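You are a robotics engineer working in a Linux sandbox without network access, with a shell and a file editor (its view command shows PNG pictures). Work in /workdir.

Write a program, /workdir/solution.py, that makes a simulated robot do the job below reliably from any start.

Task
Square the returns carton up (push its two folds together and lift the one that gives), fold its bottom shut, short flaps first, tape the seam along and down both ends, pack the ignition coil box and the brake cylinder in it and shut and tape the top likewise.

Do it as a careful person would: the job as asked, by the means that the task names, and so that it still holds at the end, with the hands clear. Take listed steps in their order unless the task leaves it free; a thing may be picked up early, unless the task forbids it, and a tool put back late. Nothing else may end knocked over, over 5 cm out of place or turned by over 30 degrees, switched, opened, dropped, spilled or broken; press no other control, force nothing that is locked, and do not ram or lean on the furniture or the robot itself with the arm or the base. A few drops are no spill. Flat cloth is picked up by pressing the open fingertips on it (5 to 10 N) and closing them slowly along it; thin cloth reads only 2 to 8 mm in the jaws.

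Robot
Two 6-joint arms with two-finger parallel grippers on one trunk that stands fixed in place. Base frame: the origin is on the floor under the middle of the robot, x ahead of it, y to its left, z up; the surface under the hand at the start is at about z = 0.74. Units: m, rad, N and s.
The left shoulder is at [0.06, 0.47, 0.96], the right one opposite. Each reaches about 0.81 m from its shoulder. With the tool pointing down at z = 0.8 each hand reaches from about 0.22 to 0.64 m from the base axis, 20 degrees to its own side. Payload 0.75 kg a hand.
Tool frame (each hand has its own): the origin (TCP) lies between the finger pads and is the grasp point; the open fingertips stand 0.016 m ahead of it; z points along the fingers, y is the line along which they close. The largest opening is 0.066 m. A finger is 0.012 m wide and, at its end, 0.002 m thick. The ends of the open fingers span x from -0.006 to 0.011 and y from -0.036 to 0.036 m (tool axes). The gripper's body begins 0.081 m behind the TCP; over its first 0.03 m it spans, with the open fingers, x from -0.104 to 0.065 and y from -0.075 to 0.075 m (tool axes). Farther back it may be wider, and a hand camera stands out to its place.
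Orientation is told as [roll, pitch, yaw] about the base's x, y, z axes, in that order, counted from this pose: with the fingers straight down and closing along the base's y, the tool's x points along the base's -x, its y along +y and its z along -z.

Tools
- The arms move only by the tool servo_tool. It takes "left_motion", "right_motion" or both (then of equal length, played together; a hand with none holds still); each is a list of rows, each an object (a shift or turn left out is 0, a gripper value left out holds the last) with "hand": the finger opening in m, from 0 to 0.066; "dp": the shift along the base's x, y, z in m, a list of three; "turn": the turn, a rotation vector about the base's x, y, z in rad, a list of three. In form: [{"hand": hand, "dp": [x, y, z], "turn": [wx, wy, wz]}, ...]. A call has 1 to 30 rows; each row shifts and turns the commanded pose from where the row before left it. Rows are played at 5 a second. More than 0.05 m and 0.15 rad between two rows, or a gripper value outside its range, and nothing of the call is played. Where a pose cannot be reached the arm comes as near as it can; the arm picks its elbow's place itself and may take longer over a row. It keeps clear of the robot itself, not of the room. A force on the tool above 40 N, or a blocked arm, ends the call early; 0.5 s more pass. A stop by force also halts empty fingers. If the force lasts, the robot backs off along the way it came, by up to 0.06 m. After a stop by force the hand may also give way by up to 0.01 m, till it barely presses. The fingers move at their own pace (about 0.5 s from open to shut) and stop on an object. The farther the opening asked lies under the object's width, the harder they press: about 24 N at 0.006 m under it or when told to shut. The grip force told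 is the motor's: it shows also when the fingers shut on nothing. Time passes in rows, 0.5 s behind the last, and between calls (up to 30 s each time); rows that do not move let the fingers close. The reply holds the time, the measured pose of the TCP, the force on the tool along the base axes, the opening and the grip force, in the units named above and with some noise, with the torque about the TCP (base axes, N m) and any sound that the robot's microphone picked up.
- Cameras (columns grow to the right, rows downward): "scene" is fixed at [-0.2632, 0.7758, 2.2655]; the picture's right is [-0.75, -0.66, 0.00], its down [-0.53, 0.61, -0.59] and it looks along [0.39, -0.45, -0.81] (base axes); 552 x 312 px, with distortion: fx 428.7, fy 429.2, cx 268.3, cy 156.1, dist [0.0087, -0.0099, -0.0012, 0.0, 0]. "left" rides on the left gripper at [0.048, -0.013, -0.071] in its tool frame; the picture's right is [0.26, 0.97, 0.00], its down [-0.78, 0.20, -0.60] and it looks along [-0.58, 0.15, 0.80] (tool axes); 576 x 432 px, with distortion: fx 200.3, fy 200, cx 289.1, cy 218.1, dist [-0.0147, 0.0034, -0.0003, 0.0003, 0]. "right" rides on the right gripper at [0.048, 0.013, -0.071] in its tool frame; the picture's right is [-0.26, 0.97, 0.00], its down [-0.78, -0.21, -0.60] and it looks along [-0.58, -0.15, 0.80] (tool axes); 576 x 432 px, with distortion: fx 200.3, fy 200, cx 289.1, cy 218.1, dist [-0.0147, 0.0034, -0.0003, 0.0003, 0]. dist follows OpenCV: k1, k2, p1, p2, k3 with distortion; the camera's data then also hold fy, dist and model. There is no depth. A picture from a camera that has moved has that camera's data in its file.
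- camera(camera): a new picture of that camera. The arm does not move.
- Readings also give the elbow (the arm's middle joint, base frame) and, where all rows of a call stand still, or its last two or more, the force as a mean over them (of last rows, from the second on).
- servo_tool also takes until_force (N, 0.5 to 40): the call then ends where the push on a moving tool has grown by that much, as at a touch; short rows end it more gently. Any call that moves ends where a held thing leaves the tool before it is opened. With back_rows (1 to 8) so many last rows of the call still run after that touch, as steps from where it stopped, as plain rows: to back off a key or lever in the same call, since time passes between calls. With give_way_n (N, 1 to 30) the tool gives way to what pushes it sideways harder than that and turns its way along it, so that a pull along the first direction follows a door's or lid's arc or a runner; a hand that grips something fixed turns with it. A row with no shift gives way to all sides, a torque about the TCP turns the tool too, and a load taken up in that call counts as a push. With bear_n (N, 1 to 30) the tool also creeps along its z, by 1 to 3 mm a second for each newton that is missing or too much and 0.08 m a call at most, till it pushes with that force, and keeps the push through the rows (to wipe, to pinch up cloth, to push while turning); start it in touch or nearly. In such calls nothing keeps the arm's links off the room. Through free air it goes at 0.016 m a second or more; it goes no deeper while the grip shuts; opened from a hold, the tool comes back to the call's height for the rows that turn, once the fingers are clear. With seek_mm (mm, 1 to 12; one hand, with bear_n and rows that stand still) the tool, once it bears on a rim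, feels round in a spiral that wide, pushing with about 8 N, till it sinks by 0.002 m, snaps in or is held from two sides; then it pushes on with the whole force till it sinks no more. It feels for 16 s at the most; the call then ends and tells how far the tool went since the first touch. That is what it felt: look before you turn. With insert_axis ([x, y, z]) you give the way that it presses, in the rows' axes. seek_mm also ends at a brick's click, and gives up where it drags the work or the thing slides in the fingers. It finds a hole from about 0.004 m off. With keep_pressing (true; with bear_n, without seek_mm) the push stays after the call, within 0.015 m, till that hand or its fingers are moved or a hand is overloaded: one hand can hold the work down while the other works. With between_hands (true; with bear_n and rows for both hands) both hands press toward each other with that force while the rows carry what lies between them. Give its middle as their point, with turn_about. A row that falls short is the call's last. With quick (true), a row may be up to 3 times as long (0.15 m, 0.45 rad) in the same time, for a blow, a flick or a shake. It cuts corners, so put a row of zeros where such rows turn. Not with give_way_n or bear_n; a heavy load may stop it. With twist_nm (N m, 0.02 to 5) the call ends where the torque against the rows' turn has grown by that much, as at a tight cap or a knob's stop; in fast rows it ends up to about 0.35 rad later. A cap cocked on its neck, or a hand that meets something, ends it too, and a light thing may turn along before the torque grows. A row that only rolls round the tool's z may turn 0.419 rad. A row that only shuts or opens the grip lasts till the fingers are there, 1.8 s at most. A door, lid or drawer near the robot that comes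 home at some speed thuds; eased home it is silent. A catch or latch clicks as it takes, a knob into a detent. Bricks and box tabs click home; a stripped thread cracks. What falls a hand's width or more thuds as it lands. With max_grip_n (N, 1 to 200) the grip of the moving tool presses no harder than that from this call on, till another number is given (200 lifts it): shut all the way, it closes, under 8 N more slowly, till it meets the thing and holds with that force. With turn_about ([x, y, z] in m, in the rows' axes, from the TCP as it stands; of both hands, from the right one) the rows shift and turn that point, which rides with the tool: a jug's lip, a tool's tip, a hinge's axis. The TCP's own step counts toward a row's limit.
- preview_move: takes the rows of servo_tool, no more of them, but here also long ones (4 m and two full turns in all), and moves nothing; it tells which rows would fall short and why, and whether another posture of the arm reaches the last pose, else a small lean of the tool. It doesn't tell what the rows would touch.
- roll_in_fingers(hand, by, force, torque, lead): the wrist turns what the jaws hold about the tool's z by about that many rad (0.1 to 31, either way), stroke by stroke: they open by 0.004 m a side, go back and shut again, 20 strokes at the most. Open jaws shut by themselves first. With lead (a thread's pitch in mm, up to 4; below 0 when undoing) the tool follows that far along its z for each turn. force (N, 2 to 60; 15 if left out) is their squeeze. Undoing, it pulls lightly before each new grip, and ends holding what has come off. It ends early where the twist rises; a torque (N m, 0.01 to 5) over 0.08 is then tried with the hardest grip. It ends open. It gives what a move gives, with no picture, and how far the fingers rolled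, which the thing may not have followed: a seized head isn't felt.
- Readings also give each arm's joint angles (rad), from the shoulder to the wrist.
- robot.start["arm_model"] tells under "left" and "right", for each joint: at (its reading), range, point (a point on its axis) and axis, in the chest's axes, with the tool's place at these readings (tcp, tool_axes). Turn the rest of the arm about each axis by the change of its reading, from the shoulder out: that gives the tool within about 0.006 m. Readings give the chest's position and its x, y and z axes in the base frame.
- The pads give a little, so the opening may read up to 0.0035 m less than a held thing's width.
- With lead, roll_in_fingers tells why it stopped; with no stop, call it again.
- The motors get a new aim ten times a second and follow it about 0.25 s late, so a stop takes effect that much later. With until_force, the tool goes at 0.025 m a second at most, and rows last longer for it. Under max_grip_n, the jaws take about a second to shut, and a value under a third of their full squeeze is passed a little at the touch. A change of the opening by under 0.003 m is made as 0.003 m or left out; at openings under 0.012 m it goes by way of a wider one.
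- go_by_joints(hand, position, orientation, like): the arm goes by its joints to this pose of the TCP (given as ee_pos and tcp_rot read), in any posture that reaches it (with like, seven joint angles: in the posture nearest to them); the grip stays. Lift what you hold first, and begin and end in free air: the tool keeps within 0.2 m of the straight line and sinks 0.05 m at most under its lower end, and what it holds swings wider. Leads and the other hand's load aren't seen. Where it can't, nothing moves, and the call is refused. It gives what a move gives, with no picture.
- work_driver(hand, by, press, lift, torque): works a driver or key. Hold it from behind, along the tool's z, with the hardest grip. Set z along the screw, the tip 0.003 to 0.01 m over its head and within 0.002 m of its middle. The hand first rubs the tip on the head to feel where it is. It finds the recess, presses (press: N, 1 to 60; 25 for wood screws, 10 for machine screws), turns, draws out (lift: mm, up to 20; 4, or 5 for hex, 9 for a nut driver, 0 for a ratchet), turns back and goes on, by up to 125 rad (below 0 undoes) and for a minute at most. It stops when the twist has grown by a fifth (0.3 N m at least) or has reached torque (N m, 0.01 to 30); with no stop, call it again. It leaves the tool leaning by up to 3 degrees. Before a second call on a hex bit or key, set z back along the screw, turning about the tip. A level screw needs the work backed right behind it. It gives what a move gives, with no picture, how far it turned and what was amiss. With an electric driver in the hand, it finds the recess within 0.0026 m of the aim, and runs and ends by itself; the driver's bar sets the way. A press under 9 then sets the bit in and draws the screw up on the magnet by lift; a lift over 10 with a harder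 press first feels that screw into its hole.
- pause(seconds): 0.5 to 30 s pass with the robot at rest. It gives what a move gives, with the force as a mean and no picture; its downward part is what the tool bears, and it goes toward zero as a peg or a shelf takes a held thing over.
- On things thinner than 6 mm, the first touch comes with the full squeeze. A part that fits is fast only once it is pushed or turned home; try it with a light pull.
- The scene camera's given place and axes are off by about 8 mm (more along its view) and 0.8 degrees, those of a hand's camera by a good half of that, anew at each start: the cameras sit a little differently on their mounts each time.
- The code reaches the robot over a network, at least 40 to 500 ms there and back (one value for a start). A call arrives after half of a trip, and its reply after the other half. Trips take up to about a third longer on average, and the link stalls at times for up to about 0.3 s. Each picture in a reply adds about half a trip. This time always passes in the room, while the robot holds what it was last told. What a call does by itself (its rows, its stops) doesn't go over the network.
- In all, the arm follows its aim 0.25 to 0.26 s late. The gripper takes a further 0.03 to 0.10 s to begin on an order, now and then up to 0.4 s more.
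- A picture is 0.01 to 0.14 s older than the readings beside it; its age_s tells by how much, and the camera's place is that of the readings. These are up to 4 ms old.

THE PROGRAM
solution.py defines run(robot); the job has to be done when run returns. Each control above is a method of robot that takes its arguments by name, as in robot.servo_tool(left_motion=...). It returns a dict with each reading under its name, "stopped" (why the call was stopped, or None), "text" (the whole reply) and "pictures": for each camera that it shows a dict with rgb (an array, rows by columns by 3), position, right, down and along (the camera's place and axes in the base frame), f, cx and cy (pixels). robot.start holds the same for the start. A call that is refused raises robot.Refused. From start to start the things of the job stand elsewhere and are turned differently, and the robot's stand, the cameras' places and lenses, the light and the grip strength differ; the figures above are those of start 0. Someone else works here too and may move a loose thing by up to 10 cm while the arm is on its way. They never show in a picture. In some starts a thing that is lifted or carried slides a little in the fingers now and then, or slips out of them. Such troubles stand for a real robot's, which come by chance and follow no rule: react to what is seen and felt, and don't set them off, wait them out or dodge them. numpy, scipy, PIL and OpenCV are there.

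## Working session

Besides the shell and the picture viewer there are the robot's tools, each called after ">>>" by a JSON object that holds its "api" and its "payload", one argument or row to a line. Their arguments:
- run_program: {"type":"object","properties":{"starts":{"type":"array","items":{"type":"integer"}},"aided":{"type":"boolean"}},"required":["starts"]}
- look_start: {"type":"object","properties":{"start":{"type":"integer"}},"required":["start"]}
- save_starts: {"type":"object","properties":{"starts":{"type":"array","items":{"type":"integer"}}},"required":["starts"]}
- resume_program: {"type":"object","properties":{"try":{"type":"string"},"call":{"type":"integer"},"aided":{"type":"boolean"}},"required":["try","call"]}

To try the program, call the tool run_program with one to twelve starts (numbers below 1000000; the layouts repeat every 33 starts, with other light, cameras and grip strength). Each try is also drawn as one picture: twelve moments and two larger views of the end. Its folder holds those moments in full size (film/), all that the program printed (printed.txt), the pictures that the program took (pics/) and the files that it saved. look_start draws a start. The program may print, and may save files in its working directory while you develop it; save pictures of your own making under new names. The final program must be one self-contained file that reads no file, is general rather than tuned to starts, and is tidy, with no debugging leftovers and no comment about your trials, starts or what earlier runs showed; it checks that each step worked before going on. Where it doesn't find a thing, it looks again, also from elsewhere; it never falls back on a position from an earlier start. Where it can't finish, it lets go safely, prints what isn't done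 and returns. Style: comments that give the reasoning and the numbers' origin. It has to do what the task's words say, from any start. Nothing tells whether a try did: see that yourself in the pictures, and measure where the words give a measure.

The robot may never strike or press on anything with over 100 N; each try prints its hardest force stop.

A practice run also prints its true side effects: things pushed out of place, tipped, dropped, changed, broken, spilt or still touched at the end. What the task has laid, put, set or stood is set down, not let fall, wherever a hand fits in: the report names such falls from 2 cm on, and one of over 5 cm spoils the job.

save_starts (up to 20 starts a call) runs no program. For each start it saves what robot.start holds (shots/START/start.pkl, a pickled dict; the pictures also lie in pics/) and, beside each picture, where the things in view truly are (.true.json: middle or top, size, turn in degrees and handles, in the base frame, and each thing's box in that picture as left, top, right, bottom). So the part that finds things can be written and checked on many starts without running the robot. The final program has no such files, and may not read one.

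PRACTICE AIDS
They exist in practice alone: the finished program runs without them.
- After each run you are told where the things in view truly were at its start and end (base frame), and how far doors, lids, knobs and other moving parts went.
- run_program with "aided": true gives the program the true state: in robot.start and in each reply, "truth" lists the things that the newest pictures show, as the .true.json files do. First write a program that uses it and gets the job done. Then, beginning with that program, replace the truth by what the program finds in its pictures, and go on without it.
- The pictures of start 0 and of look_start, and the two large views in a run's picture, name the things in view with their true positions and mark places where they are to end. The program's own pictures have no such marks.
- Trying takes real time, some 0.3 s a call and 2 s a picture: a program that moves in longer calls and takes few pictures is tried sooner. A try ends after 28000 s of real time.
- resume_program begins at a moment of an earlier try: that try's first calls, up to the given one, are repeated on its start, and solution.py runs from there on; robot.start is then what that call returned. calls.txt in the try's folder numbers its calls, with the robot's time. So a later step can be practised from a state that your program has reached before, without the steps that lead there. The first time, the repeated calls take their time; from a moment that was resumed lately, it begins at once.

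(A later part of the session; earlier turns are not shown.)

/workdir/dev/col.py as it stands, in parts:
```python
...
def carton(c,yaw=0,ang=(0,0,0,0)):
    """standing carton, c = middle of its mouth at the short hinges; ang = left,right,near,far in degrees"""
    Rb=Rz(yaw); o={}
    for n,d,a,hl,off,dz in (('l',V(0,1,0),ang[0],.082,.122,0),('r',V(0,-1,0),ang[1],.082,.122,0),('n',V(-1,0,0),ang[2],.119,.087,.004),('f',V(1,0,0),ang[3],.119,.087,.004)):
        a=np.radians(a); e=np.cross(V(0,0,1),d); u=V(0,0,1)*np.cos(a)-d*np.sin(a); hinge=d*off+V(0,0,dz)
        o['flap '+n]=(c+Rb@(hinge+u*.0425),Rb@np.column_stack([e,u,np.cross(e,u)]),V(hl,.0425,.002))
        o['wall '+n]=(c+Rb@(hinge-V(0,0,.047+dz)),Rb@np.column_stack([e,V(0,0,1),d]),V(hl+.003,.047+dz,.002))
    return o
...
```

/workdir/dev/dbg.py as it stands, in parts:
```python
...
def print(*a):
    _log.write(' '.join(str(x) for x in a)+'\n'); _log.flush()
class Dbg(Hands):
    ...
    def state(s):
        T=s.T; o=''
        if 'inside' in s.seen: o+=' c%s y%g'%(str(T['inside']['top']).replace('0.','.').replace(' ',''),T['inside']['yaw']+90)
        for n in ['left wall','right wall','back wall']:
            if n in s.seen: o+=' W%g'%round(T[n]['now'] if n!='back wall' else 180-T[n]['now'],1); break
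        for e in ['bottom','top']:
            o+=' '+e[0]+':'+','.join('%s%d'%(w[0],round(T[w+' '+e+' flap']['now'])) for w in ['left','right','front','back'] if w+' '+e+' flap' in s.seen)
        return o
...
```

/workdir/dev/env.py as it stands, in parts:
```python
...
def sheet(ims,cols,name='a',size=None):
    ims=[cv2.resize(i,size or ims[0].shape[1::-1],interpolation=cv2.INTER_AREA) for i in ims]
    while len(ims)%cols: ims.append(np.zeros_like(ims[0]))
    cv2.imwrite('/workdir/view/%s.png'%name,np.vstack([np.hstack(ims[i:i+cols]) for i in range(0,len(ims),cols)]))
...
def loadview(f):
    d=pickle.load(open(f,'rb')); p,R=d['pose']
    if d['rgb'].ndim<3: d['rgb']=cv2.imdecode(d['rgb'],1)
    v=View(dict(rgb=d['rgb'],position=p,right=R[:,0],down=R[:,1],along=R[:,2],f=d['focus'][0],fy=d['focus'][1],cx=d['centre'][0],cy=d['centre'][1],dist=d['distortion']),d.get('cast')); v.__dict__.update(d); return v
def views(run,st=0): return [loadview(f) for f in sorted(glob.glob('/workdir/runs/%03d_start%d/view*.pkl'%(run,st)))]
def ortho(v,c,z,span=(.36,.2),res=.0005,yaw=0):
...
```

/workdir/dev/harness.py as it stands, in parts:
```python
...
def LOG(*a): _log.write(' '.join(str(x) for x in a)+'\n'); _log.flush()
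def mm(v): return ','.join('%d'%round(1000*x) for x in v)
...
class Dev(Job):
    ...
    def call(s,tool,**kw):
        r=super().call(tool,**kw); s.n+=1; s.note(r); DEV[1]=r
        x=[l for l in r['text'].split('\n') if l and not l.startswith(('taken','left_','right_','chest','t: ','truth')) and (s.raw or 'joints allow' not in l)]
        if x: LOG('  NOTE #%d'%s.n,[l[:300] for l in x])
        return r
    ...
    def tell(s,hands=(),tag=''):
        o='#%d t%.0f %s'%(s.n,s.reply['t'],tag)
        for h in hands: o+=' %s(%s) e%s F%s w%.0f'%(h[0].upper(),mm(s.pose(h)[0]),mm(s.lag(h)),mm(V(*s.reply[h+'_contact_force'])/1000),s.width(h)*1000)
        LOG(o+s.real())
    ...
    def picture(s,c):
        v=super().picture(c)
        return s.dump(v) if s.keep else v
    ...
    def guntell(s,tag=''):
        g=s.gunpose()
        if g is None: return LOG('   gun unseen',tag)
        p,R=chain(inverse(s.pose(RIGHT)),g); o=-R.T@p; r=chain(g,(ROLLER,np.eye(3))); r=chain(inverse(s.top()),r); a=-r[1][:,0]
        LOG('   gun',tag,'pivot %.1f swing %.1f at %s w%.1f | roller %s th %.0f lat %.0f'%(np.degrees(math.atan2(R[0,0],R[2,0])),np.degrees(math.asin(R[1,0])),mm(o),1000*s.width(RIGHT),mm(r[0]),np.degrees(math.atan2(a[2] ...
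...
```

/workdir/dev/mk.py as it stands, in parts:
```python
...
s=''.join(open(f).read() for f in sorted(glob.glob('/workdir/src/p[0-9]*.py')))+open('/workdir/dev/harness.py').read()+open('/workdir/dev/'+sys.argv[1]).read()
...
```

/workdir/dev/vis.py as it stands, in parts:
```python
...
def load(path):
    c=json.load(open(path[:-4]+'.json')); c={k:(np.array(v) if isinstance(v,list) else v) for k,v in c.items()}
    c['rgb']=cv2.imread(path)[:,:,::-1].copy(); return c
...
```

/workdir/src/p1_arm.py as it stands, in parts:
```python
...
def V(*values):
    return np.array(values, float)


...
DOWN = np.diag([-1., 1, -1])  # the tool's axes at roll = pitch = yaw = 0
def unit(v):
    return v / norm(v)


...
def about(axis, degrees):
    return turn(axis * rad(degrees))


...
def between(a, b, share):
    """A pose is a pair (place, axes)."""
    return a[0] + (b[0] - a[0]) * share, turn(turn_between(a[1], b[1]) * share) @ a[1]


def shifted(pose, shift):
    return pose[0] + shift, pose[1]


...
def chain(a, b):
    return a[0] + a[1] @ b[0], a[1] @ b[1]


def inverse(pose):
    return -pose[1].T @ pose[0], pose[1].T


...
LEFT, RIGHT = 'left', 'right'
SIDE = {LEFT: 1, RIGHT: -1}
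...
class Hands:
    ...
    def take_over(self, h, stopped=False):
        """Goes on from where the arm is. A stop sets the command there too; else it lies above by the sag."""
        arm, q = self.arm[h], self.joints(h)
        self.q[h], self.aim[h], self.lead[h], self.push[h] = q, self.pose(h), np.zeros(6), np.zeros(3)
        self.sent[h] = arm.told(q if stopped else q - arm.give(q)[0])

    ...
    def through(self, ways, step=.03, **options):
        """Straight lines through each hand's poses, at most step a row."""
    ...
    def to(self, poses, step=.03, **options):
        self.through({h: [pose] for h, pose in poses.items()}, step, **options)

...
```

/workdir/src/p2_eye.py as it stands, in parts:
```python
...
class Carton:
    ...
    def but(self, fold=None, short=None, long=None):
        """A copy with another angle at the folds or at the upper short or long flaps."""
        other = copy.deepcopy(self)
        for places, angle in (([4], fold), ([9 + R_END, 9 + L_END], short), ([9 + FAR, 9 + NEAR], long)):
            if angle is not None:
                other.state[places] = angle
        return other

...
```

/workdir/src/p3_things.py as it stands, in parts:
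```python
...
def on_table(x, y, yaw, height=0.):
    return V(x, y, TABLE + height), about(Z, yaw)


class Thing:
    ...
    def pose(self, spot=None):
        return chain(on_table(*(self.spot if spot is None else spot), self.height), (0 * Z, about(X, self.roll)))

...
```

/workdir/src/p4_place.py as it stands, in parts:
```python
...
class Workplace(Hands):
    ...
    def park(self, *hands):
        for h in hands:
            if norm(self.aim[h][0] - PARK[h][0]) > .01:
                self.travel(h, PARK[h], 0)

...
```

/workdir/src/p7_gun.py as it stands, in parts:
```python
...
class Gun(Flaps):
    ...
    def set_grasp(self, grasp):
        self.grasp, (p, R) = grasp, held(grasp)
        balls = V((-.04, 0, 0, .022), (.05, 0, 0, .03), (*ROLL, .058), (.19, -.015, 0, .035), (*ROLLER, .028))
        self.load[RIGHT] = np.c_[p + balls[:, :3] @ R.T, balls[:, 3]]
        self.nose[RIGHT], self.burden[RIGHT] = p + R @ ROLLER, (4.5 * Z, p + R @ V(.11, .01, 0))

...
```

```bash
cd /workdir/dev; ls ../runs | tail -5; for s in 1 2; do echo == $s; grep -v -E 'roll |   gun|   fold|^calib|see_carton' ../runs/087_start$s/log.txt | cut -c1-150; done
```

```text
086_start0
087_start1
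087_start2
087_start3
087_start4
== 1
===== 0 finding the things
  leaflet foot [ 0.59  -0.175 -8.   ] 394.0
  survey tape gun [ 0.3642 -0.7058 10.6651] 0.92
  survey ignition coil box [ 0.5337  0.1887 59.4848] 0.58
  survey brake cylinder [0.3362 0.1836 4.4321] 0.85
===== 1 making room beside the carton
== mark s1 67 t140 cpu11
  find ignition coil box [ 0.5374  0.186  61.0048] 0.61
===== 2 making room beside the carton
== mark s2 72 t150 cpu11
  find brake cylinder [0.3374 0.1821 3.542 ] 0.8
  plan brake cylinder [0.3374 0.1821 3.542 ] (array([0.5 , 0.34, 0.  ]), np.float64(0.0131), array([ 0.,  0., -1.]))
  still there brake cylinder 0.68 946
  NOTE #86 ['stopped in row 4 (left hand): the held thing left the tool; the commanded pose is now the measured one']
!! TROUBLE clear_table a move was cut short (stopped in row 4 (left hand): the held thing left the tool; the commanded pose is now the measured one)
  NOTE #93 ['heard: thud', 'stopped in row 11 (left hand): the held thing left the tool; the commanded pose is now the measured one']
  find brake cylinder [ 0.2448  0.2211 40.6265] 0.86
  plan brake cylinder [ 0.2448  0.2211 40.6265] (array([0.5 , 0.34, 0.  ]), np.float64(0.0067), array([-0.26,  0.  , -0.97]))
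  still there brake cylinder 0.61 239
  find brake cylinder [0.4966 0.3445 0.9756] 0.72
===== 3 squaring the carton
== mark s3 122 t229 cpu14
   model  c(354,-94,748) y25.3 W2.4 [1 0 0 0 0 0 1 0] | true l(308,17,749) W2 b:l0,f0,b0 t:l0,f0,b0
   model  c(354,-167,747) y15.6 W1.7 [1 0 0 0 0 0 0 0] | true l(326,-48,749) W2 b:l0,f0,b0 t:l0,f0,b0
   model  c(349,-170,747) y14.3 W2.0 [1 0 0 1 0 0 0 0] | true l(325,-52,749) W2 b:l0,f0,b0 t:l0,f0,b0
   model  c(350,-170,747) y14.1 W2.0 [1 0 0 1 0 0 0 0] | true l(326,-52,749) W2 b:l0,f0,b0 t:l0,f0,b0
   model  c(351,-170,747) y14.0 W2.0 [1 0 0 1 0 0 0 0] | true l(327,-51,749) W2 b:l0,f0,b0 t:l0,f0,b0
   model  c(351,-169,747) y13.6 W2.1 [ 1  0  0  1 -1  0  0  0] | true l(328,-51,749) W2 b:l0,f0,b0 t:l0,f0,b0
   model  c(351,-172,747) y12.8 W2.2 [ 1  0  0  1 -1  0  0  0] | true l(329,-52,749) W2 b:l0,f0,b0 t:l0,f0,b0
   model  c(351,-170,747) y12.7 W2.1 [ 1  0  0  1 -1  0  0  0] | true l(329,-52,749) W2 b:l0,f0,b0 t:l0,f0,b0
   model  c(350,-171,747) y12.0 W2.0 [ 1  0  0  1 -1  0  0  0] | true l(330,-52,749) W2 b:l0,f0,b0 t:l0,f0,b0
   model  c(350,-171,747) y12.0 W2.1 [ 1  0  0  2 -1  0  0  0] | true l(330,-52,749) W2 b:l0,f0,b0 t:l0,f0,b0
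   model  c(350,-172,747) y11.8 W2.1 [ 1  0  0  2 -1  0  0  0] | true l(330,-52,749) W2 b:l0,f0,b0 t:l0,f0,b0
   model  c(350,-171,747) y11.6 W2.1 [ 1  0  0  2 -1  0  0  1] | true l(331,-52,749) W2 b:l0,f0,b0 t:l0,f0,b0
===== 11 end
== mark s11 304 t572 cpu33
== 2
===== 0 finding the things
  leaflet foot [ 0.557 -0.27  14.   ] 390.0
  survey tape gun [  0.5531  -0.6388 -18.2772] 0.84
  survey ignition coil box [  0.4963   0.159  -39.0998] 0.52
  survey brake cylinder [  0.6241   0.2087 -31.8616] 0.75
===== 1 making room beside the carton
== mark s1 65 t155 cpu11
  find ignition coil box [  0.496    0.1574 -40.2359] 0.68
  plan ignition coil box [  0.496    0.1574 -40.2359] (array([ 0.48,  0.26, 90.  ]), np.float64(0.019), array([ 0.,  0., -1.]))
  still there ignition coil box 0.84 1699
  find ignition coil box [ 0.4786  0.2655 88.9482] 0.69
===== 2 making room beside the carton
== mark s2 97 t214 cpu12
  find brake cylinder [  0.6229   0.2099 -33.2804] 0.79
===== 3 squaring the carton
== mark s3 102 t224 cpu13
   model  c(332,-230,747) y18.8 W1.8 [0 0 0 0 0 0 0 0] | true l(299,-115,749) W2 b:l0,f0,b0 t:l0,f0,b0
   model  c(337,-180,747) y17.5 W1.8 [0 0 0 0 0 0 0 0] | true l(306,-65,749) W2 b:l0,f0,b0 t:l0,f0,b0
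   model  c(340,-176,747) y17.0 W1.8 [ 0  0  0  0  0  0 -1  0] | true l(310,-61,749) W2 b:l0,f0,b0 t:l0,f0,b0
   model  c(339,-176,747) y16.9 W1.8 [ 0  0  0  0 -1  0 -1  0] | true l(309,-60,749) W2 b:l0,f0,b0 t:l0,f0,b0
   model  c(339,-176,747) y16.8 W1.8 [ 0  0  0  0 -1  0  0  0] | true l(309,-60,749) W2 b:l0,f0,b0 t:l0,f0,b0
   model  c(339,-175,747) y16.7 W1.8 [ 0  0  0  0 -1  0  0  0] | true l(310,-59,749) W2 b:l0,f0,b0 t:l0,f0,b0
   model  c(339,-175,747) y16.5 W1.8 [ 0  0  0  0 -1  0  0  0] | true l(310,-59,749) W2 b:l0,f0,b0 t:l0,f0,b0
   model  c(340,-174,747) y16.5 W1.8 [ 0  0  0  0 -1  0  0  0] | true l(311,-59,749) W2 b:l0,f0,b0 t:l0,f0,b0
   model  c(339,-174,747) y16.3 W1.8 [ 0  0  0  0 -1  0  0  0] | true l(310,-58,749) W2 b:l0,f0,b0 t:l0,f0,b0
   model  c(340,-174,747) y16.3 W1.8 [ 0  0  1  0 -1  0  0  0] | true l(311,-58,749) W2 b:l0,f0,b0 t:l0,f0,b0
   model  c(339,-174,747) y16.1 W1.8 [ 0  0  0  0 -1  0  0  0] | true l(310,-58,749) W2 b:l0,f0,b0 t:l0,f0,b0
   model  c(339,-174,747) y16.0 W1.8 [ 0  0  1  0 -1  0  0  0] | true l(311,-57,749) W2 b:l0,f0,b0 t:l0,f0,b0
===== 11 end
== mark s11 281 t617 cpu31
```

```bash
cd /workdir/dev; grep -v -E 'roll |   gun|   fold|^calib|heard: rip' ../runs/087_start3/log.txt | cut -c1-170 | awk '/see_carton/{printf "%s %s",$2,$3; next}{print}'; sed -n 80,96p ../runs/087_start1/calls.txt | tr '\n' ';'
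```

```text
===== 0 finding the things
  leaflet foot [ 0.637 -0.275  1.   ] 392.0
  survey tape gun [ 0.5109 -0.8148  4.3583] 0.9
  survey ignition coil box [ 0.7052  0.1937 51.1796] 0.54
  survey brake cylinder [0.323  0.1329 7.6809] 0.81
===== 1 making room beside the carton
== mark s1 67 t142 cpu11
  find ignition coil box [ 0.7077  0.1952 51.8248] 0.67
===== 2 making room beside the carton
== mark s2 72 t152 cpu11
  find brake cylinder [0.3216 0.1317 8.0168] 0.85
  plan brake cylinder [0.3216 0.1317 8.0168] (array([0.5 , 0.24, 0.  ]), np.float64(0.0186), array([ 0.,  0., -1.]))
  still there brake cylinder -0.96 1121
!! TROUBLE clear_table the brake cylinder has been moved
  find brake cylinder [0.2971 0.0482 4.8109] 0.83
  plan brake cylinder [0.2971 0.0482 4.8109] (array([0.5 , 0.24, 0.  ]), np.float64(0.0186), array([ 0.,  0., -1.]))
  still there brake cylinder 0.88 969
  find brake cylinder [ 0.5008  0.2394 -0.0763] 0.82
===== 3 squaring the carton
== mark s3 114 t219 cpu14
0.91 148   model  c(364,-250,747) y-4.4 W2.1 [0 0 0 0 0 0 0 0] | true l(368,-130,749) W2 b:l0,f0,b0 t:l0,f0,b0
0.88 128   model  c(351,-180,747) y0.4 W1.9 [0 0 0 0 0 0 0 0] | true l(345,-60,749) W2 b:l0,f0,b0 t:l0,f0,b0
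0.93 149   model  c(355,-173,782) y-0.4 W26.8 [0 0 1 0 0 0 0 0] | true c(350,-173,782) y-0.2 W26.6 b:l0,r0,f0,b0 t:l0,r0,f0,b0
0.94 135   model  c(354,-103,829) y-0.3 W90.6 [0 0 2 0 0 0 0 1] | true c(349,-103,829) y-0.5 W90.7 b:l0,r0,f0,b0 t:l0,r0,b0
===== 4 standing it bottom up
== mark s4 186 t384 cpu20
0.91 129   model  c(354,-103,829) y-0.3 W90.6 [0 1 2 1 0 0 0 1] | true c(349,-103,829) y-0.5 W90.7 b:l0,r0,f0,b0 t:l0,r0,b0
0.85 175   model  c(340,1,876) y-0.1 W90.9 [ 1 -1  1  1  0 -1 -2  1] | true c(334,-2,876) y0.2 W89.3 b:l0,r0,f0,b0 t:l0,r0,f1,b1
===== 5 shutting and taping the bottom
== mark s5 211 t450 cpu23
0.9 185   model  c(341,0,875) y-0.1 W91.1 [ 0  0  1  0  0  0 -2  1] | true c(334,-2,876) y0.2 W89.3 b:l0,r0,f0,b0 t:l0,r0,f1,b1
0.87 175   model  c(339,1,873) y0.2 W91.7 [ 0  0  2  0 -3 94 -1 91] | true c(332,-1,876) y0.2 W89 b:l93,r95,f0,b0 t:l0,r0,f2,b0
0.93 155   model  c(338,-4,873) y-8.1 W90.5 [ 0  0  2  0 53 92 52 90] | true c(332,-6,876) y-7.8 W90.2 b:l93,r95,f54,b54 t:l0,r0,f1,b0
0.98 156   model  c(338,-4,873) y-8.0 W90.5 [ 0  0  2  1 53 93 51 90] | true c(332,-6,876) y-7.8 W90.2 b:l93,r95,f54,b54 t:l0,r0,f1,b0
0.87 144   model  c(336,-199,874) y6.0 W88.8 [ 0  0  2  1 53 93 52 91] | true c(330,-200,876) y5.6 W90.3 b:l93,r94,f53,b53 t:l0,r0,f1,b0
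  find tape gun [ 0.5091 -0.8151  4.5219] 0.69
  still there tape gun 0.75 3713
  see_grasp [ 54.7  -5.1 -19.3   0.6] 0.67
0.86 139   model  c(335,-200,875) y6.0 W91.1 [ 0  0  2  0 54 93 52 89] | true c(330,-200,876) y5.6 W90.3 b:l93,r94,f53,b53 t:l0,r0,f1,b0
  NOTE #325 ['heard: snap']
  see_grasp [ 54.3  -4.3 -19.3  -1.7] 0.62
0.75 116   model  c(338,-199,876) y6.0 W92.1 [ 0  0  0  0 89 93 88 89] | true l(321,-79,876) W90.3 b:l94,f90,b90 t:l0,b2
  NOTE #366 ['heard: snap']
  find tape gun [ 0.5162 -0.821   4.6066] 0.76
0.93 161   model  c(338,-200,874) y6.1 W90.1 [ 0  0  1  0 86 93 90 89] | true c(332,-200,876) y5.9 W90.3 b:l94,r94,f90,b90 t:l0,r0,f0,b0
  tape ..........::####:::::::: .... ....
  tape ..........::####:::::::: .... ####
  tape ##################:::::: .... ####
  tape ###################::::: .... ####
  tape ###################::::: .... ####
  tape ######################## .... ####
  tape ######################## .... ####
  tape ######################## .... ####
0.9 156   model  c(338,-200,874) y6.0 W90.0 [ 0  0  1  0 85 93 90 89] | true c(332,-200,876) y5.9 W90.3 b:l94,r94,f90,b90 t:l0,r0,f0,b0
  find tape gun [ 0.5149 -0.821   4.5529] 0.69
  still there tape gun 0.76 3822
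  see_grasp [ 45.9  -4.9 -14.3   0.4] 0.55
0.77 120   model  c(336,-199,875) y6.1 W91.5 [ 0  0  1  0 90 93 88 89] | true l(319,-79,876) W90.3 b:l94,f90,b90 t:l0,b0
  NOTE #473 ['heard: snap']
  find tape gun [ 0.5127 -0.8176  3.7296] 0.75
0.85 152   model  c(338,-199,874) y6.0 W89.6 [ 0  0  1  1 90 93 89 89] | true c(330,-200,876) y5.9 W90.3 b:l94,r94,f90,b90 t:l0,r0,f1,b0
  tape ........:::#####:::::::: :::: ....
  tape ........:::#####:::::::: :::: ####
  tape ##################:::::: :::: ####
  tape ###################::::: :::: ####
  tape ###################::::: :::: ####
  tape ######################## :::: ####
  tape ######################## #### ####
===== 6 turning it upright
== mark s6 517 t1222 cpu45
0.82 147   model  c(338,-199,874) y6.0 W89.8 [ 0  0  1  0 90 93 90 89] | true c(330,-200,876) y5.9 W90.3 b:l94,r94,f90,b90 t:l0,r0,f1,b0
0.87 132   model  c(344,-2,793) y0.1 W90.4 [90 90 90 90  3  1 -1 -1] | true c(337,-1,792) y0.0 W90.3 b:l93,r93,f90,b90 t:l0,r0,f1,b0
===== 7 spreading the top flaps
== mark s7 545 t1305 cpu49
0.92 129   model  c(344,0,792) y-0.1 W90.4 [90 90 90 90  2  0 -1  0] | true c(337,-1,792) y0.0 W90.3 b:l93,r93,f90,b90 t:l0,r0,f1,b0
0.79 110   model  c(346,3,791) y0.1 W90.4 [90 90 90 90  0  0  4  0] | true c(338,2,792) y0.2 W90.3 b:l92,r92,f90,b90 t:l0,r0,f-26,b-22
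0.72 101   model  c(347,5,791) y0.2 W90.4 [90 90 90 90  0  0  3  0] | true c(339,5,792) y0.5 W90.3 b:l91,r91,f90,b90 t:l0,r0,f-26,b-22
0.72 102   model  c(347,9,791) y-0.1 W90.4 [90 90 90 90  0  0  3  0] | true c(338,8,792) y0.2 W90.3 b:l90,r91,f90,b90 t:l0,r0,f-26,b-22
===== 11 end
== mark s11 613 t1508 cpu53
80 166.0 s servo_tool;81 166.9 s servo_tool;82 167.6 s servo_tool;83 170.0 s servo_tool;84 172.2 s servo_tool;85 172.9 s servo_tool;86 174.6 s servo_tool;87 175.5 s servo_tool;88 176.2 s servo_tool;89 178.6 s servo_tool;90 180.9 s servo_tool;91 183.3 s servo_tool;92 185.1 s servo_tool;93 188.5 s servo_tool;94 190.1 s servo_tool;95 190.1 s camera;96 193.6 s servo_tool;
```

```bash
cd /workdir/dev; grep -v -E 'roll |   gun|   fold|^calib|heard: rip' ../runs/087_start4/log.txt | cut -c1-200 | awk '/see_carton/{printf "%s %s",$2,$3; next}{print}' | head -120
```

```text
===== 0 finding the things
  leaflet foot [ 0.63  -0.195  2.   ] 392.0
  survey tape gun [ 0.5418 -0.7106 22.4373] 0.81
  survey ignition coil box [  0.6179   0.2331 -58.1337] 0.6
  survey brake cylinder [ 0.378   0.1553 -1.1133] 0.68
===== 1 making room beside the carton
== mark s1 67 t144 cpu11
  find ignition coil box [  0.617    0.2331 -60.2204] 0.82
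===== 2 making room beside the carton
== mark s2 72 t154 cpu11
  find brake cylinder [ 0.3835  0.1507 -1.0376] 0.88
  plan brake cylinder [ 0.3835  0.1507 -1.0376] (array([ 0.48,  0.26, 90.  ]), np.float64(0.019), array([ 0.,  0., -1.]))
  still there brake cylinder 0.83 958
  find brake cylinder [ 0.4785  0.2587 89.6226] 0.87
===== 3 squaring the carton
== mark s3 101 t204 cpu13
0.98 98   model  c(386,-269,747) y-21.2 W2.0 [-1  0  0  0  0  0  0  0] | true l(426,-151,749) W2 b:l0,f0,b0 t:l0,f0,b0
0.93 106   model  c(355,-185,747) y-8.5 W2.0 [0 0 0 0 0 0 0 0] | true l(367,-62,749) W2 b:l0,f0,b0 t:l0,f0,b0
0.97 107   model  c(350,-179,747) y-8.3 W2.1 [0 0 0 0 0 0 0 1] | true l(361,-57,749) W2 b:l0,f0,b0 t:l0,f0,b0
0.99 92   model  c(354,-171,783) y-9.1 W27.5 [0 0 1 0 0 0 0 0] | true l(368,-48,784) W27.2 b:l0,r0,f0,b0 t:l0,r0,b0
0.93 93   model  c(366,-101,829) y-10.2 W90.7 [0 0 1 0 0 0 0 1] | true c(360,-97,829) y-9.9 W90.6 b:l0,r0,f0,b0 t:l0,r0,f1,b0
===== 4 standing it bottom up
== mark s4 193 t401 cpu21
0.88 98   model  c(365,-100,829) y-10.1 W91.2 [ 0  0  0  0  0 -1  0  1] | true c(360,-97,829) y-9.9 W90.6 b:l0,r0,f0,b0 t:l0,r0,f1,b0
0.9 156   model  c(342,1,876) y-0.4 W89.7 [ 0 -1  1  1  0  0 -2  1] | true c(334,5,876) y0.0 W90.4 b:l0,r0,f0,b0 t:l0,r0,f0,b0
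===== 5 shutting and taping the bottom
== mark s5 219 t468 cpu23
0.94 165   model  c(342,2,876) y-0.5 W90.1 [ 0 -1  1  0  0 -2 -2  1] | true c(334,5,876) y0.0 W90.4 b:l0,r0,f0,b0 t:l0,r0,f0,b0
0.88 134   model  c(341,1,875) y-0.4 W89.8 [ 0 -1  1  0  0 93 -1 92] | true c(332,5,876) y0.0 W90.3 b:l95,r94,f0,b0 t:l0,r0,f1,b0
0.93 112   model  c(345,-1,875) y-6.8 W89.1 [ 0  0  1  1 53 93 52 91] | true c(337,2,876) y-6.1 W90.9 b:l95,r94,f54,b54 t:l0,r0,f1,b1
0.87 102   model  c(344,0,874) y-6.3 W89.2 [ 0  0  2  2 52 93 50 91] | true c(337,2,876) y-6.1 W90.9 b:l95,r94,f54,b54 t:l0,r0,f1,b1
0.92 117   model  c(337,-201,875) y6.0 W87.9 [ 0  0  2  2 53 93 53 90] | true c(332,-196,876) y5.9 W90.2 b:l95,r94,f53,b54 t:l0,r0,f1,b1
  find tape gun [ 0.5397 -0.7112 22.3958] 0.47
  find tape gun [ 0.5396 -0.7114 22.2386] 0.64
  still there tape gun 0.82 3894
  see_grasp [ 35.8  -2.1 -10.1   0.2] 0.73
  see_grasp [37.1 -1.3 -9.5  0.4] 0.7
  see_grasp [ 57.9   1.4 -15.1   0.8] 0.65
0.86 120   model  c(335,-202,875) y6.3 W90.7 [ 0  0  1  0 54 91 53 92] | true c(332,-196,876) y5.9 W90.2 b:l95,r94,f53,b54 t:l0,r0,f1,b1
  NOTE #362 ['heard: snap']
  see_grasp [ 58.7   1.4 -15.4   1.1] 0.63
0.88 120   model  c(335,-201,876) y6.0 W91.5 [ 1  0  1  0 90 91 88 92] | true l(319,-75,876) W90.2 b:l95,f90,b90 t:l0,b2
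  NOTE #396 ['heard: snap']
  NOTE #404 ['stops so far: 1, the hardest at 41 N', 'stopped in row 3 (right hand): the force on the tool passed its limit at 41 N (the readings are from after the stop); the commanded pose is now th
!! TROUBLE return_gun a move was cut short (stopped in row 3 (right hand): the force on the tool passed its limit at 41 N (the readings are from after the stop); the commanded pose is now the measured
  NOTE #405 ['stops so far: 1, the hardest at 41 N']
  NOTE #406 ['stops so far: 1, the hardest at 41 N']
  NOTE #407 ['stops so far: 1, the hardest at 41 N']
  NOTE #408 ['stops so far: 1, the hardest at 41 N']
  NOTE #409 ['stops so far: 1, the hardest at 41 N']
  NOTE #410 ['stops so far: 1, the hardest at 41 N']
  NOTE #411 ['stops so far: 1, the hardest at 41 N']
  NOTE #413 ['stops so far: 1, the hardest at 41 N']
  find tape gun [ 0.7118 -0.8236 21.4053] 0.0
  NOTE #415 ['stops so far: 1, the hardest at 41 N']
  NOTE #417 ['stops so far: 1, the hardest at 41 N']
  find tape gun [  0.7345  -0.7133 -31.2061] 0.0
  NOTE #419 ['stops so far: 1, the hardest at 41 N']
  NOTE #421 ['stops so far: 1, the hardest at 41 N']
  find tape gun [  0.5667  -0.5661 -58.6989] 0.07
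  NOTE #423 ['stops so far: 1, the hardest at 41 N']
  NOTE #425 ['stops so far: 1, the hardest at 41 N']
  find tape gun [  0.5711  -0.56   -44.8109] -0.01
  NOTE #427 ['stops so far: 1, the hardest at 41 N']
  NOTE #429 ['stops so far: 1, the hardest at 41 N']
  find tape gun [ 0.2596 -0.3062 79.2291] 0.77
  NOTE #431 ['stops so far: 1, the hardest at 41 N']
  NOTE #433 ['stops so far: 1, the hardest at 41 N']
  find tape gun [ 0.416  -0.2637 53.4346] 0.41
  NOTE #435 ['stops so far: 1, the hardest at 41 N']
  NOTE #436 ['stops so far: 1, the hardest at 41 N']
  NOTE #438 ['stops so far: 1, the hardest at 41 N']
  NOTE #439 ['stops so far: 1, the hardest at 41 N']
  find tape gun [  0.4013  -0.288  107.8183] 0.06
!! TROUBLE return_gun the tape gun is not found
  NOTE #441 ['stops so far: 1, the hardest at 41 N']
  NOTE #442 ['stops so far: 1, the hardest at 41 N']
  NOTE #443 ['stops so far: 1, the hardest at 41 N']
  NOTE #444 ['stops so far: 1, the hardest at 41 N']
  NOTE #445 ['stops so far: 1, the hardest at 41 N']
  NOTE #446 ['stops so far: 1, the hardest at 41 N']
  NOTE #447 ['stops so far: 1, the hardest at 41 N']
  NOTE #449 ['stops so far: 1, the hardest at 41 N']
  find tape gun [  0.5667  -0.5648 -57.8678] 0.06
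  NOTE #451 ['stops so far: 1, the hardest at 41 N']
  NOTE #453 ['stops so far: 1, the hardest at 41 N']
  find tape gun [  0.5716  -0.5608 -44.6611] -0.0
  NOTE #455 ['stops so far: 1, the hardest at 41 N']
  NOTE #457 ['stops so far: 1, the hardest at 41 N']
  find tape gun [ 0.1922 -0.2351 37.8789] 0.8
  NOTE #459 ['stops so far: 1, the hardest at 41 N']
  NOTE #461 ['stops so far: 1, the hardest at 41 N']
  find tape gun [ 0.269  -0.153  37.8789] 0.0
  NOTE #463 ['stops so far: 1, the hardest at 41 N']
  NOTE #465 ['stops so far: 1, the hardest at 41 N']
  find tape gun [ 0.2687 -0.1082  2.1277] 0.19
!! TROUBLE return_gun the tape gun is not found
  NOTE #467 ['stops so far: 1, the hardest at 41 N']
  NOTE #468 ['stops so far: 1, the hardest at 41 N']
  NOTE #469 ['stops so far: 1, the hardest at 41 N']
  NOTE #470 ['stops so far: 1, the hardest at 41 N']
  NOTE #471 ['stops so far: 1, the hardest at 41 N']
  NOTE #472 ['stops so far: 1, the hardest at 41 N']
  NOTE #473 ['stops so far: 1, the hardest at 41 N']
  NOTE #475 ['stops so far: 1, the hardest at 41 N']
  find tape gun [  0.5687  -0.5656 -57.6408] 0.06
  NOTE #477 ['stops so far: 1, the hardest at 41 N']
  NOTE #479 ['stops so far: 1, the hardest at 41 N']
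  find tape gun [  0.5721  -0.5608 -44.103 ] -0.02
  NOTE #481 ['stops so far: 1, the hardest at 41 N']
  NOTE #483 ['stops so far: 1, the hardest at 41 N']
  find tape gun [ 0.2061 -0.2608 50.4964] 0.76
  NOTE #485 ['stops so far: 1, the hardest at 41 N']
  NOTE #487 ['stops so far: 1, the hardest at 41 N']
  find tape gun [ 0.299  -0.242  10.4964] 0.0
  NOTE #489 ['stops so far: 1, the hardest at 41 N']
  NOTE #491 ['stops so far: 1, the hardest at 41 N']
  find tape gun [ 0.289  -0.3008 59.6978] 0.33
!! TROUBLE return_gun the tape gun is not found
  NOTE #493 ['stops so far: 1, the hardest at 41 N']
```

```bash
cd /workdir/dev; sed -i "s/not l.startswith(('taken','left_','right_','chest','t: ','truth'))/not l.startswith(('taken','left_','right_','chest','t: ','truth','stops so far'))/" harness.py; L=../runs/087_start4/log.txt; grep -v 'stops so far: [0-9], the hardest at [0-9]* N.\]' $L | grep -v -E 'roll |   gun|   fold|^calib|heard: rip|find tape|see_carton|model' | cut -c1-230 | tail -n +24 | sed 's/the commanded pose.*//;s/(the readings.*//'; grep -A1 -E 'see_grasp' $L | grep '  gun' | head -5; grep -B3 -A1 '#396' $L | cut -c1-150; sed -n 396,412p ../runs/087_start4/calls.txt | tr '\n' ';'; cat ../runs/087_start4/printed.txt
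```

```text
  see_grasp [ 57.9   1.4 -15.1   0.8] 0.65
  NOTE #362 ['heard: snap']
  see_grasp [ 58.7   1.4 -15.4   1.1] 0.63
  NOTE #396 ['heard: snap']
  NOTE #404 ['stops so far: 1, the hardest at 41 N', 'stopped in row 3 (right hand): the force on the tool passed its limit at 41 N 
!! TROUBLE return_gun a move was cut short (stopped in row 3 (right hand): the force on the tool passed its limit at 41 N 
!! TROUBLE return_gun the tape gun is not found
!! TROUBLE return_gun the tape gun is not found
!! TROUBLE return_gun the tape gun is not found
  still there tape gun -0.98 2096
!! TROUBLE return_gun the tape gun has been moved
!! TROUBLE seal the tape gun has been moved
  tape .................::::::: :::: ....
  tape .................::::::: :::: ::..
  tape ::############:..::::::: :::: ::..
  tape ::##################:::# :::: ::..
  tape ####################:::# :::: ::..
  tape ####################:::# :::: ::..
  tape ######################## #### ::..
  tape ######################## #### ::::
!! TROUBLE lay_strip no clear way for the right hand to [ 0.35 -0.26  0.86]
  still there tape gun -0.98 2118
!! TROUBLE lay_strip the tape gun has been moved
  still there tape gun -0.98 2144
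!! TROUBLE lay_strip the tape gun has been moved
  NOTE #676 ['stops so far: 2, the hardest at 75 N', 'stopped in row 6 (right hand): the force on the tool passed its limit at 75 N 
!! TROUBLE lay_strip a move was cut short (stopped in row 6 (right hand): the force on the tool passed its limit at 75 N 
  NOTE #692 ['stops so far: 3, the hardest at 75 N', 'stopped in row 19 (right hand): the force on the tool passed its limit at 44 N 
!! TROUBLE lay_strip a move was cut short (stopped in row 19 (right hand): the force on the tool passed its limit at 44 N 
!! TROUBLE lay_strip the tape gun is not found
!! TROUBLE lay_strip the tape gun is not found
!! TROUBLE seal the tape gun is not found
  tape .................::::::: :::: ....
  tape .................::::::: :::: :...
  tape ::#############..::::::: :::: :...
  tape ::##############:#:::::: :::: :...
  tape ##################:::::: :::: :...
  tape ##################:::::: :::: :...
  tape ######################## #### :...
  tape ######################## #### ::::
!! TROUBLE lay_strip the tape gun is not found
!! TROUBLE lay_strip the tape gun is not found
!! TROUBLE lay_strip the tape gun is not found
!! TROUBLE lay_strip the tape gun is not found
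  NOTE #933 ['stops so far: 4, the hardest at 75 N', 'stopped in row 20 (right hand): the force on the tool passed its limit at 50 N 
!! TROUBLE lay_strip a move was cut short (stopped in row 20 (right hand): the force on the tool passed its limit at 50 N 
!! TROUBLE lay_strip the right hand cannot reach [0.55 0.27 0.86]
  still there tape gun 0.47 2283
  NOTE #983 ['stops so far: 5, the hardest at 75 N', 'stopped in row 3 (right hand): the force on the tool passed its limit at 43 N 
!! TROUBLE lay_strip a move was cut short (stopped in row 3 (right hand): the force on the tool passed its limit at 43 N 
!! TROUBLE seal a move was cut short (stopped in row 3 (right hand): the force on the tool passed its limit at 43 N 
  tape .................::::::: :::: ....
  tape .................::::::: :::: :...
  tape ::#############..::::::: :::: :...
  tape ::#################::::# :::: :...
  tape ###################::::# :::: :...
  tape ###################::::# :::: :...
  tape ######################## #### :...
  tape ######################## #### ::::
!! TROUBLE lay_strip the tape gun is not found
!! TROUBLE lay_strip the tape gun is not found
!! TROUBLE lay_strip the tape gun is not found
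!! TROUBLE lay_strip the tape gun is not found
!! TROUBLE lay_strip the tape gun is not found
!! TROUBLE lay_strip the tape gun is not found
!! TROUBLE lay_strip the tape gun is not found
!! TROUBLE seal the tape gun is not found
===== 11 end
== mark s11 1249 t2833 cpu163
   gun  pivot 34.5 swing 0.3 at -3,-4,-4 w21.8 | roller 32,-72,124 th 72 lat -8
   gun  pivot 36.3 swing 0.5 at -3,-3,-4 w21.8 | roller 24,-73,119 th 72 lat -7
   gun  pivot 55.8 swing 0.6 at -3,-3,-9 w21.8 | roller -51,-74,124 th 72 lat 12
   gun  pivot 56.2 swing 0.8 at -1,-3,-8 w21.8 | roller 0,-69,121 th 71 lat -2
   gun  pivot 58.1 swing -6.9 at -6,-3,-11 w23.4 | roller -5,-131,-40 th 37 lat -0
#395 t877 roll -0.137 -0.05 35 10 -3 -6 R(350,-504,1036) e-3,5,-2 F0,-6,1 w23 l(319,-74,876) W90.2 b:l95,f91,b90 t:l0,b1
   gun  pivot 58.0 swing -7.0 at -7,-3,-11 w23.4 | roller -6,-132,-63 th 38 lat -0
  NOTE #396 ['heard: snap']
#396 t880 roll -0.137 -0.05 48 9 0 -6 R(346,-463,1070) e-2,6,-2 F0,-4,-9 w23 l(318,-74,876) W90.2 b:l95,f91,b90 t:l0,b1
   gun  pivot 58.7 swing -6.7 at -6,-4,-11 w23.4 | roller -8,-131,-60 th 50 lat 1
396 879.6 s servo_tool;397 882.9 s servo_tool;398 884.3 s servo_tool;399 886.4 s servo_tool;400 892.2 s servo_tool;401 895.5 s servo_tool;402 901.5 s servo_tool;403 908.2 s servo_tool;404 909.4 s servo_tool;405 910.2 s servo_tool;406 911.0 s servo_tool;407 913.6 s servo_tool;408 916.1 s servo_tool;409 917.9 s servo_tool;410 921.4 s servo_tool;411 924.4 s servo_tool;412 924.5 s camera;Stopped, since the tape gun is not found. Not done: shutting and taping the bottom, turning it upright, spreading the top flaps, packing the brake cylinder, packing the ignition coil box, shutting and taping the top
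```

View /workdir/runs/087_start4/film.png

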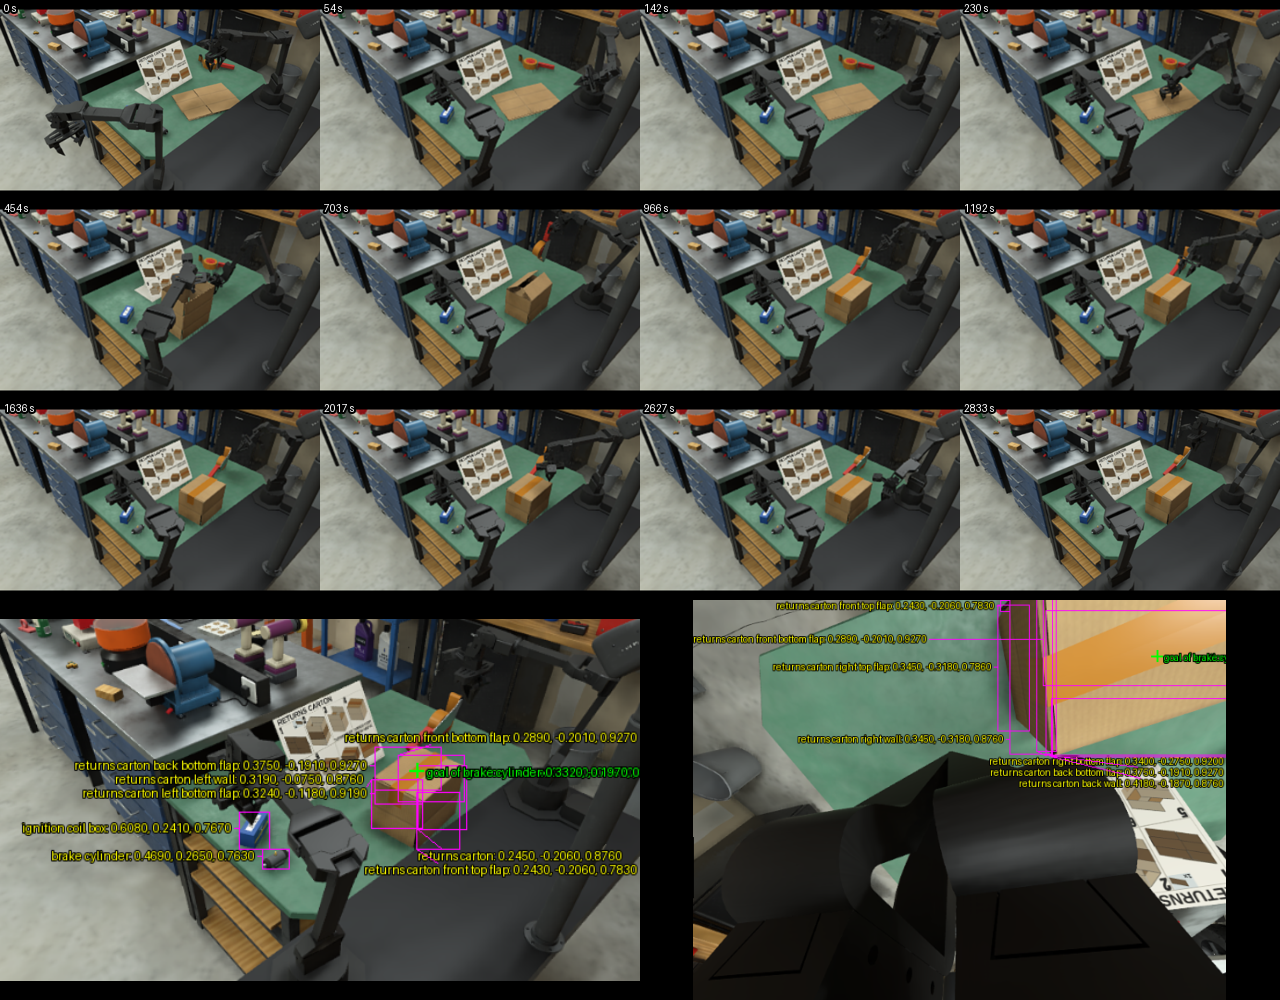

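```bash
cd /workdir/dev; cat > v.py <<'E'
# v.py run start cols scale by|from-to ... : sheet of dumped views
from env import *
run,st,cols,sc=int(sys.argv[1]),int(sys.argv[2]),int(sys.argv[3]),float(sys.argv[4]); ims=[]
for f in sorted(glob.glob('/workdir/runs/%03d_start%d/view*.pkl'%(run,st)),key=lambda f:int(f.split('view')[-1][:-4])):
    n=int(f.split('view')[-1][:-4])
    if any(int(a.split('-')[0])<=n<=int(a.split('-')[-1]) for a in sys.argv[5:]):
        v=loadview(f); im=cv2.resize(v.rgb[:int(v.size[1]*.62),:,::-1],None,fx=sc,fy=sc,interpolation=cv2.INTER_AREA if sc<1 else cv2.INTER_CUBIC); cv2.putText(im,'%d %s'%(n,getattr(v,'hand','')),(3,14),0,.5,(0,255,255)); ims.append(im)
sheet(ims,cols)
E
cat > w.py <<'E'
import glob,pickle,sys
fs=sorted(glob.glob('/workdir/runs/%03d_start%s/view*.pkl'%(int(sys.argv[1]),sys.argv[2])),key=lambda f:int(f.split('view')[-1][:-4])); last=None
for f in fs:
    b=[x for x in pickle.load(open(f,'rb'))['by'] if x not in('look','<listcomp>','picture')][-1]
    print(('\n'+b+':' if b!=last and b==sys.argv[3] else ''),end=''); last=b
    if b==sys.argv[3]: print(' '+f.split('view')[-1][:-4],end='')
E
python3 w.py 87 4 tape_gaps; python3 w.py 87 3 tape_gaps;  python3 w.py 87 3 see_carton | tail -1; Q=1 python3 v.py 87 4 3 .75 412-417 535-565
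```

```text
tape_gaps: 541 544 547 550 554 558 561 564
tape_gaps: 762 765 768 771 775 779 782 785
tape_gaps: 1003 1006 1009 1012 1016 1020 1023 1026
tape_gaps: 388 391 394 397 401 405 408 411
tape_gaps: 496 499 502 505 509 513 516see_carton: 519 521 538 541 547 549 564 566 581 583 598 600
```

View /workdir/view/a.png

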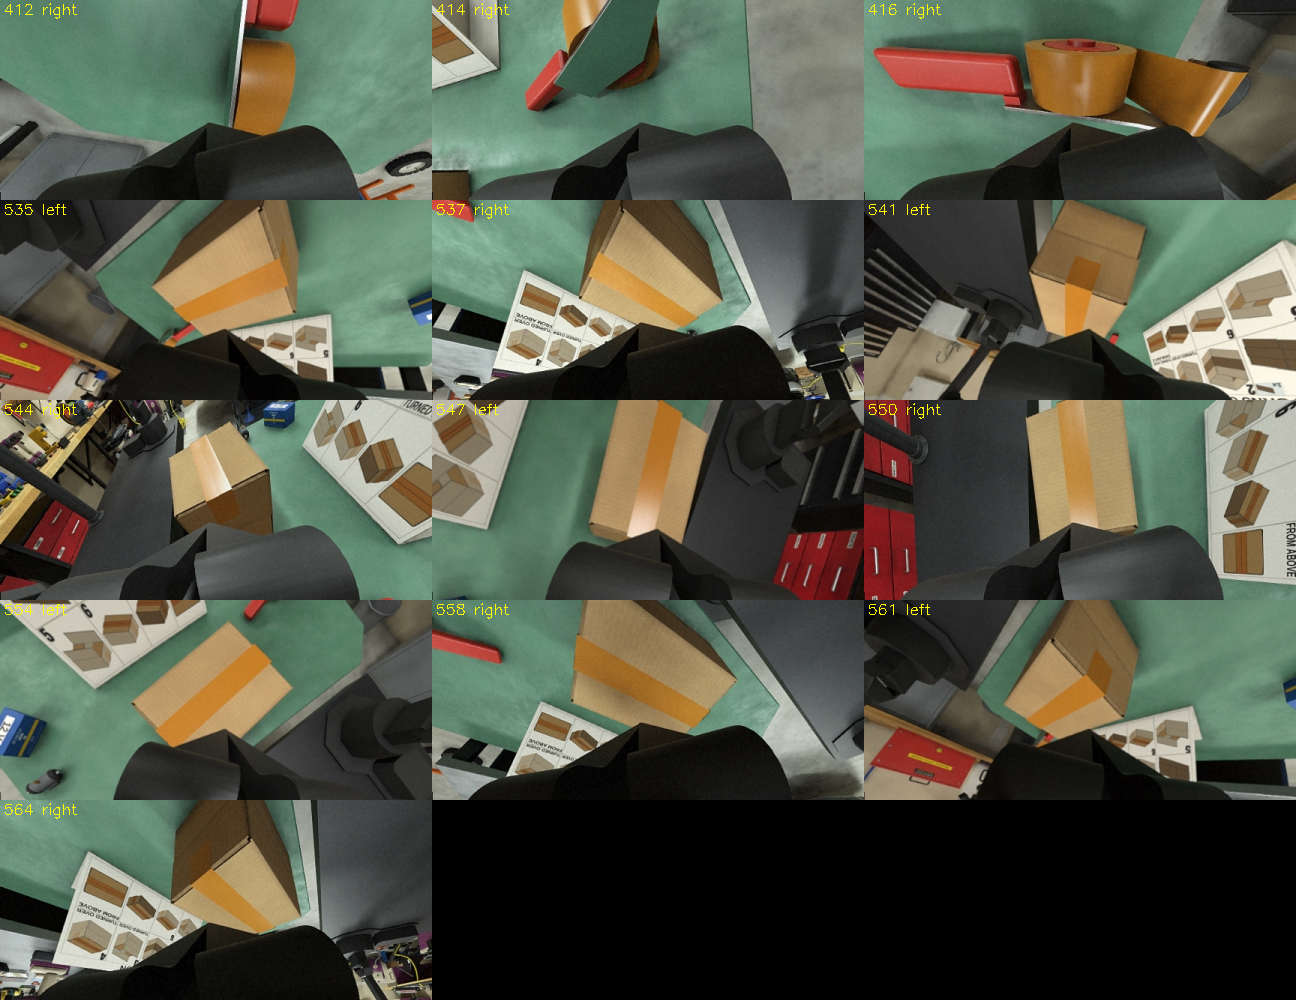

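```bash
cd /workdir/dev; cat mk.py; python3 - <<'E'
import pickle,glob
import numpy as np
d=pickle.load(open(glob.glob('/workdir/runs/087_start4/mark_s5*')[0],'rb')); print(d.keys())
E
cat > t1.py <<'E'
def gt(s,tag):
    if 'red tape gun' in s.seen:
        g=s.T['red tape gun']; h=V(*g['handles'][0]); c=V(*g['centre']); e=unit(c-h)
        s.tell([RIGHT],tag); LOG('      handle',mm(h),'dir',np.round(e,2),'tool',mm(chain(inverse(s.pose(RIGHT)),(h,np.eye(3)))[0])); s.guntell()
    else: s.tell([RIGHT],tag+' unseen')
def main(s):
    for h in SIDE: s.take_over(h)
    s.carton=s.carton.but(long=90,short=90); s.carton.state[[0,1,3]]=.335,-.201,6
    s.holding={RIGHT}; s.set_grasp(V(58.7,.0014,-.0154,0)); s.gun_place=V(.5396,-.7114,22.2); del s.things['tape gun']
    s.park(LEFT); s.picture(RIGHT); s.picture('scene'); gt(s,'start')
    front, way = V(.246, 0, -.028), []
    for slope, back, lean in ((70, .08, s.grasp[0] + 20), (58, .09, 57), (45, .1, 50), (22, .05, 38), (0, 0, 25)):
        R = about(Y, slope)
        way.append(chain(on_table(*s.gun_place, s.gun.height), (front - back * X + R @ (.006 * X - front), about(Y, -lean) @ DOWN)))
    s.to({RIGHT: (V(.45, -.55, 1.15), about(Y, -s.grasp[0]) @ DOWN)}, .012); gt(s,'mid')
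    s.through({RIGHT: [shifted(way[0], Z * .08), shifted(way[0], Z * .015)]}, .012); gt(s,'above'); s.picture('scene')
    s.to({RIGHT:way[0]},.008); gt(s,'way0'); s.picture('scene')
    for a,b in zip(way,way[1:]):
        for k in (.5,1): s.to({RIGHT:between(a,b,k)},.008); gt(s,'way')
        s.picture('scene')
E
python3 mk.py t1.py 87:4 s5
```

```text
"""mk.py main.py [run[:start] mark]  -> solution.py"""
import sys,glob,base64,zlib,py_compile
s=''.join(open(f).read() for f in sorted(glob.glob('/workdir/src/p[0-9]*.py')))+open('/workdir/dev/harness.py').read()+open('/workdir/dev/'+sys.argv[1]).read()
st=''
if len(sys.argv)>2:
    r=sys.argv[2].split(':'); f=sorted(glob.glob('/workdir/runs/%03d_start%s/mark_%s_*.pkl'%(int(r[0]),r[1] if len(r)>1 else '*',sys.argv[3])))[0]
    st=base64.b64encode(zlib.compress(open(f,'rb').read())).decode(); print('resume',f.split('/')[3],f.split('_')[-1][:-4])
open('/workdir/solution.py','w').write(s+'\nSTATE=%r\n'%st); py_compile.compile('/workdir/solution.py',doraise=True)
dict_keys(['arm', 'q', 'lead', 'sent', 'aim', 'push', 'heard', 'holding', 'nose', 'burden', 'carton', 'gun_place', 'casts', 'load', 'things', 'n', 'T', 'seen', 'first', 'stop', 'keep', 'loud', 'way_back', 'spots', 'cells'])
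resume 087_start4 219
```

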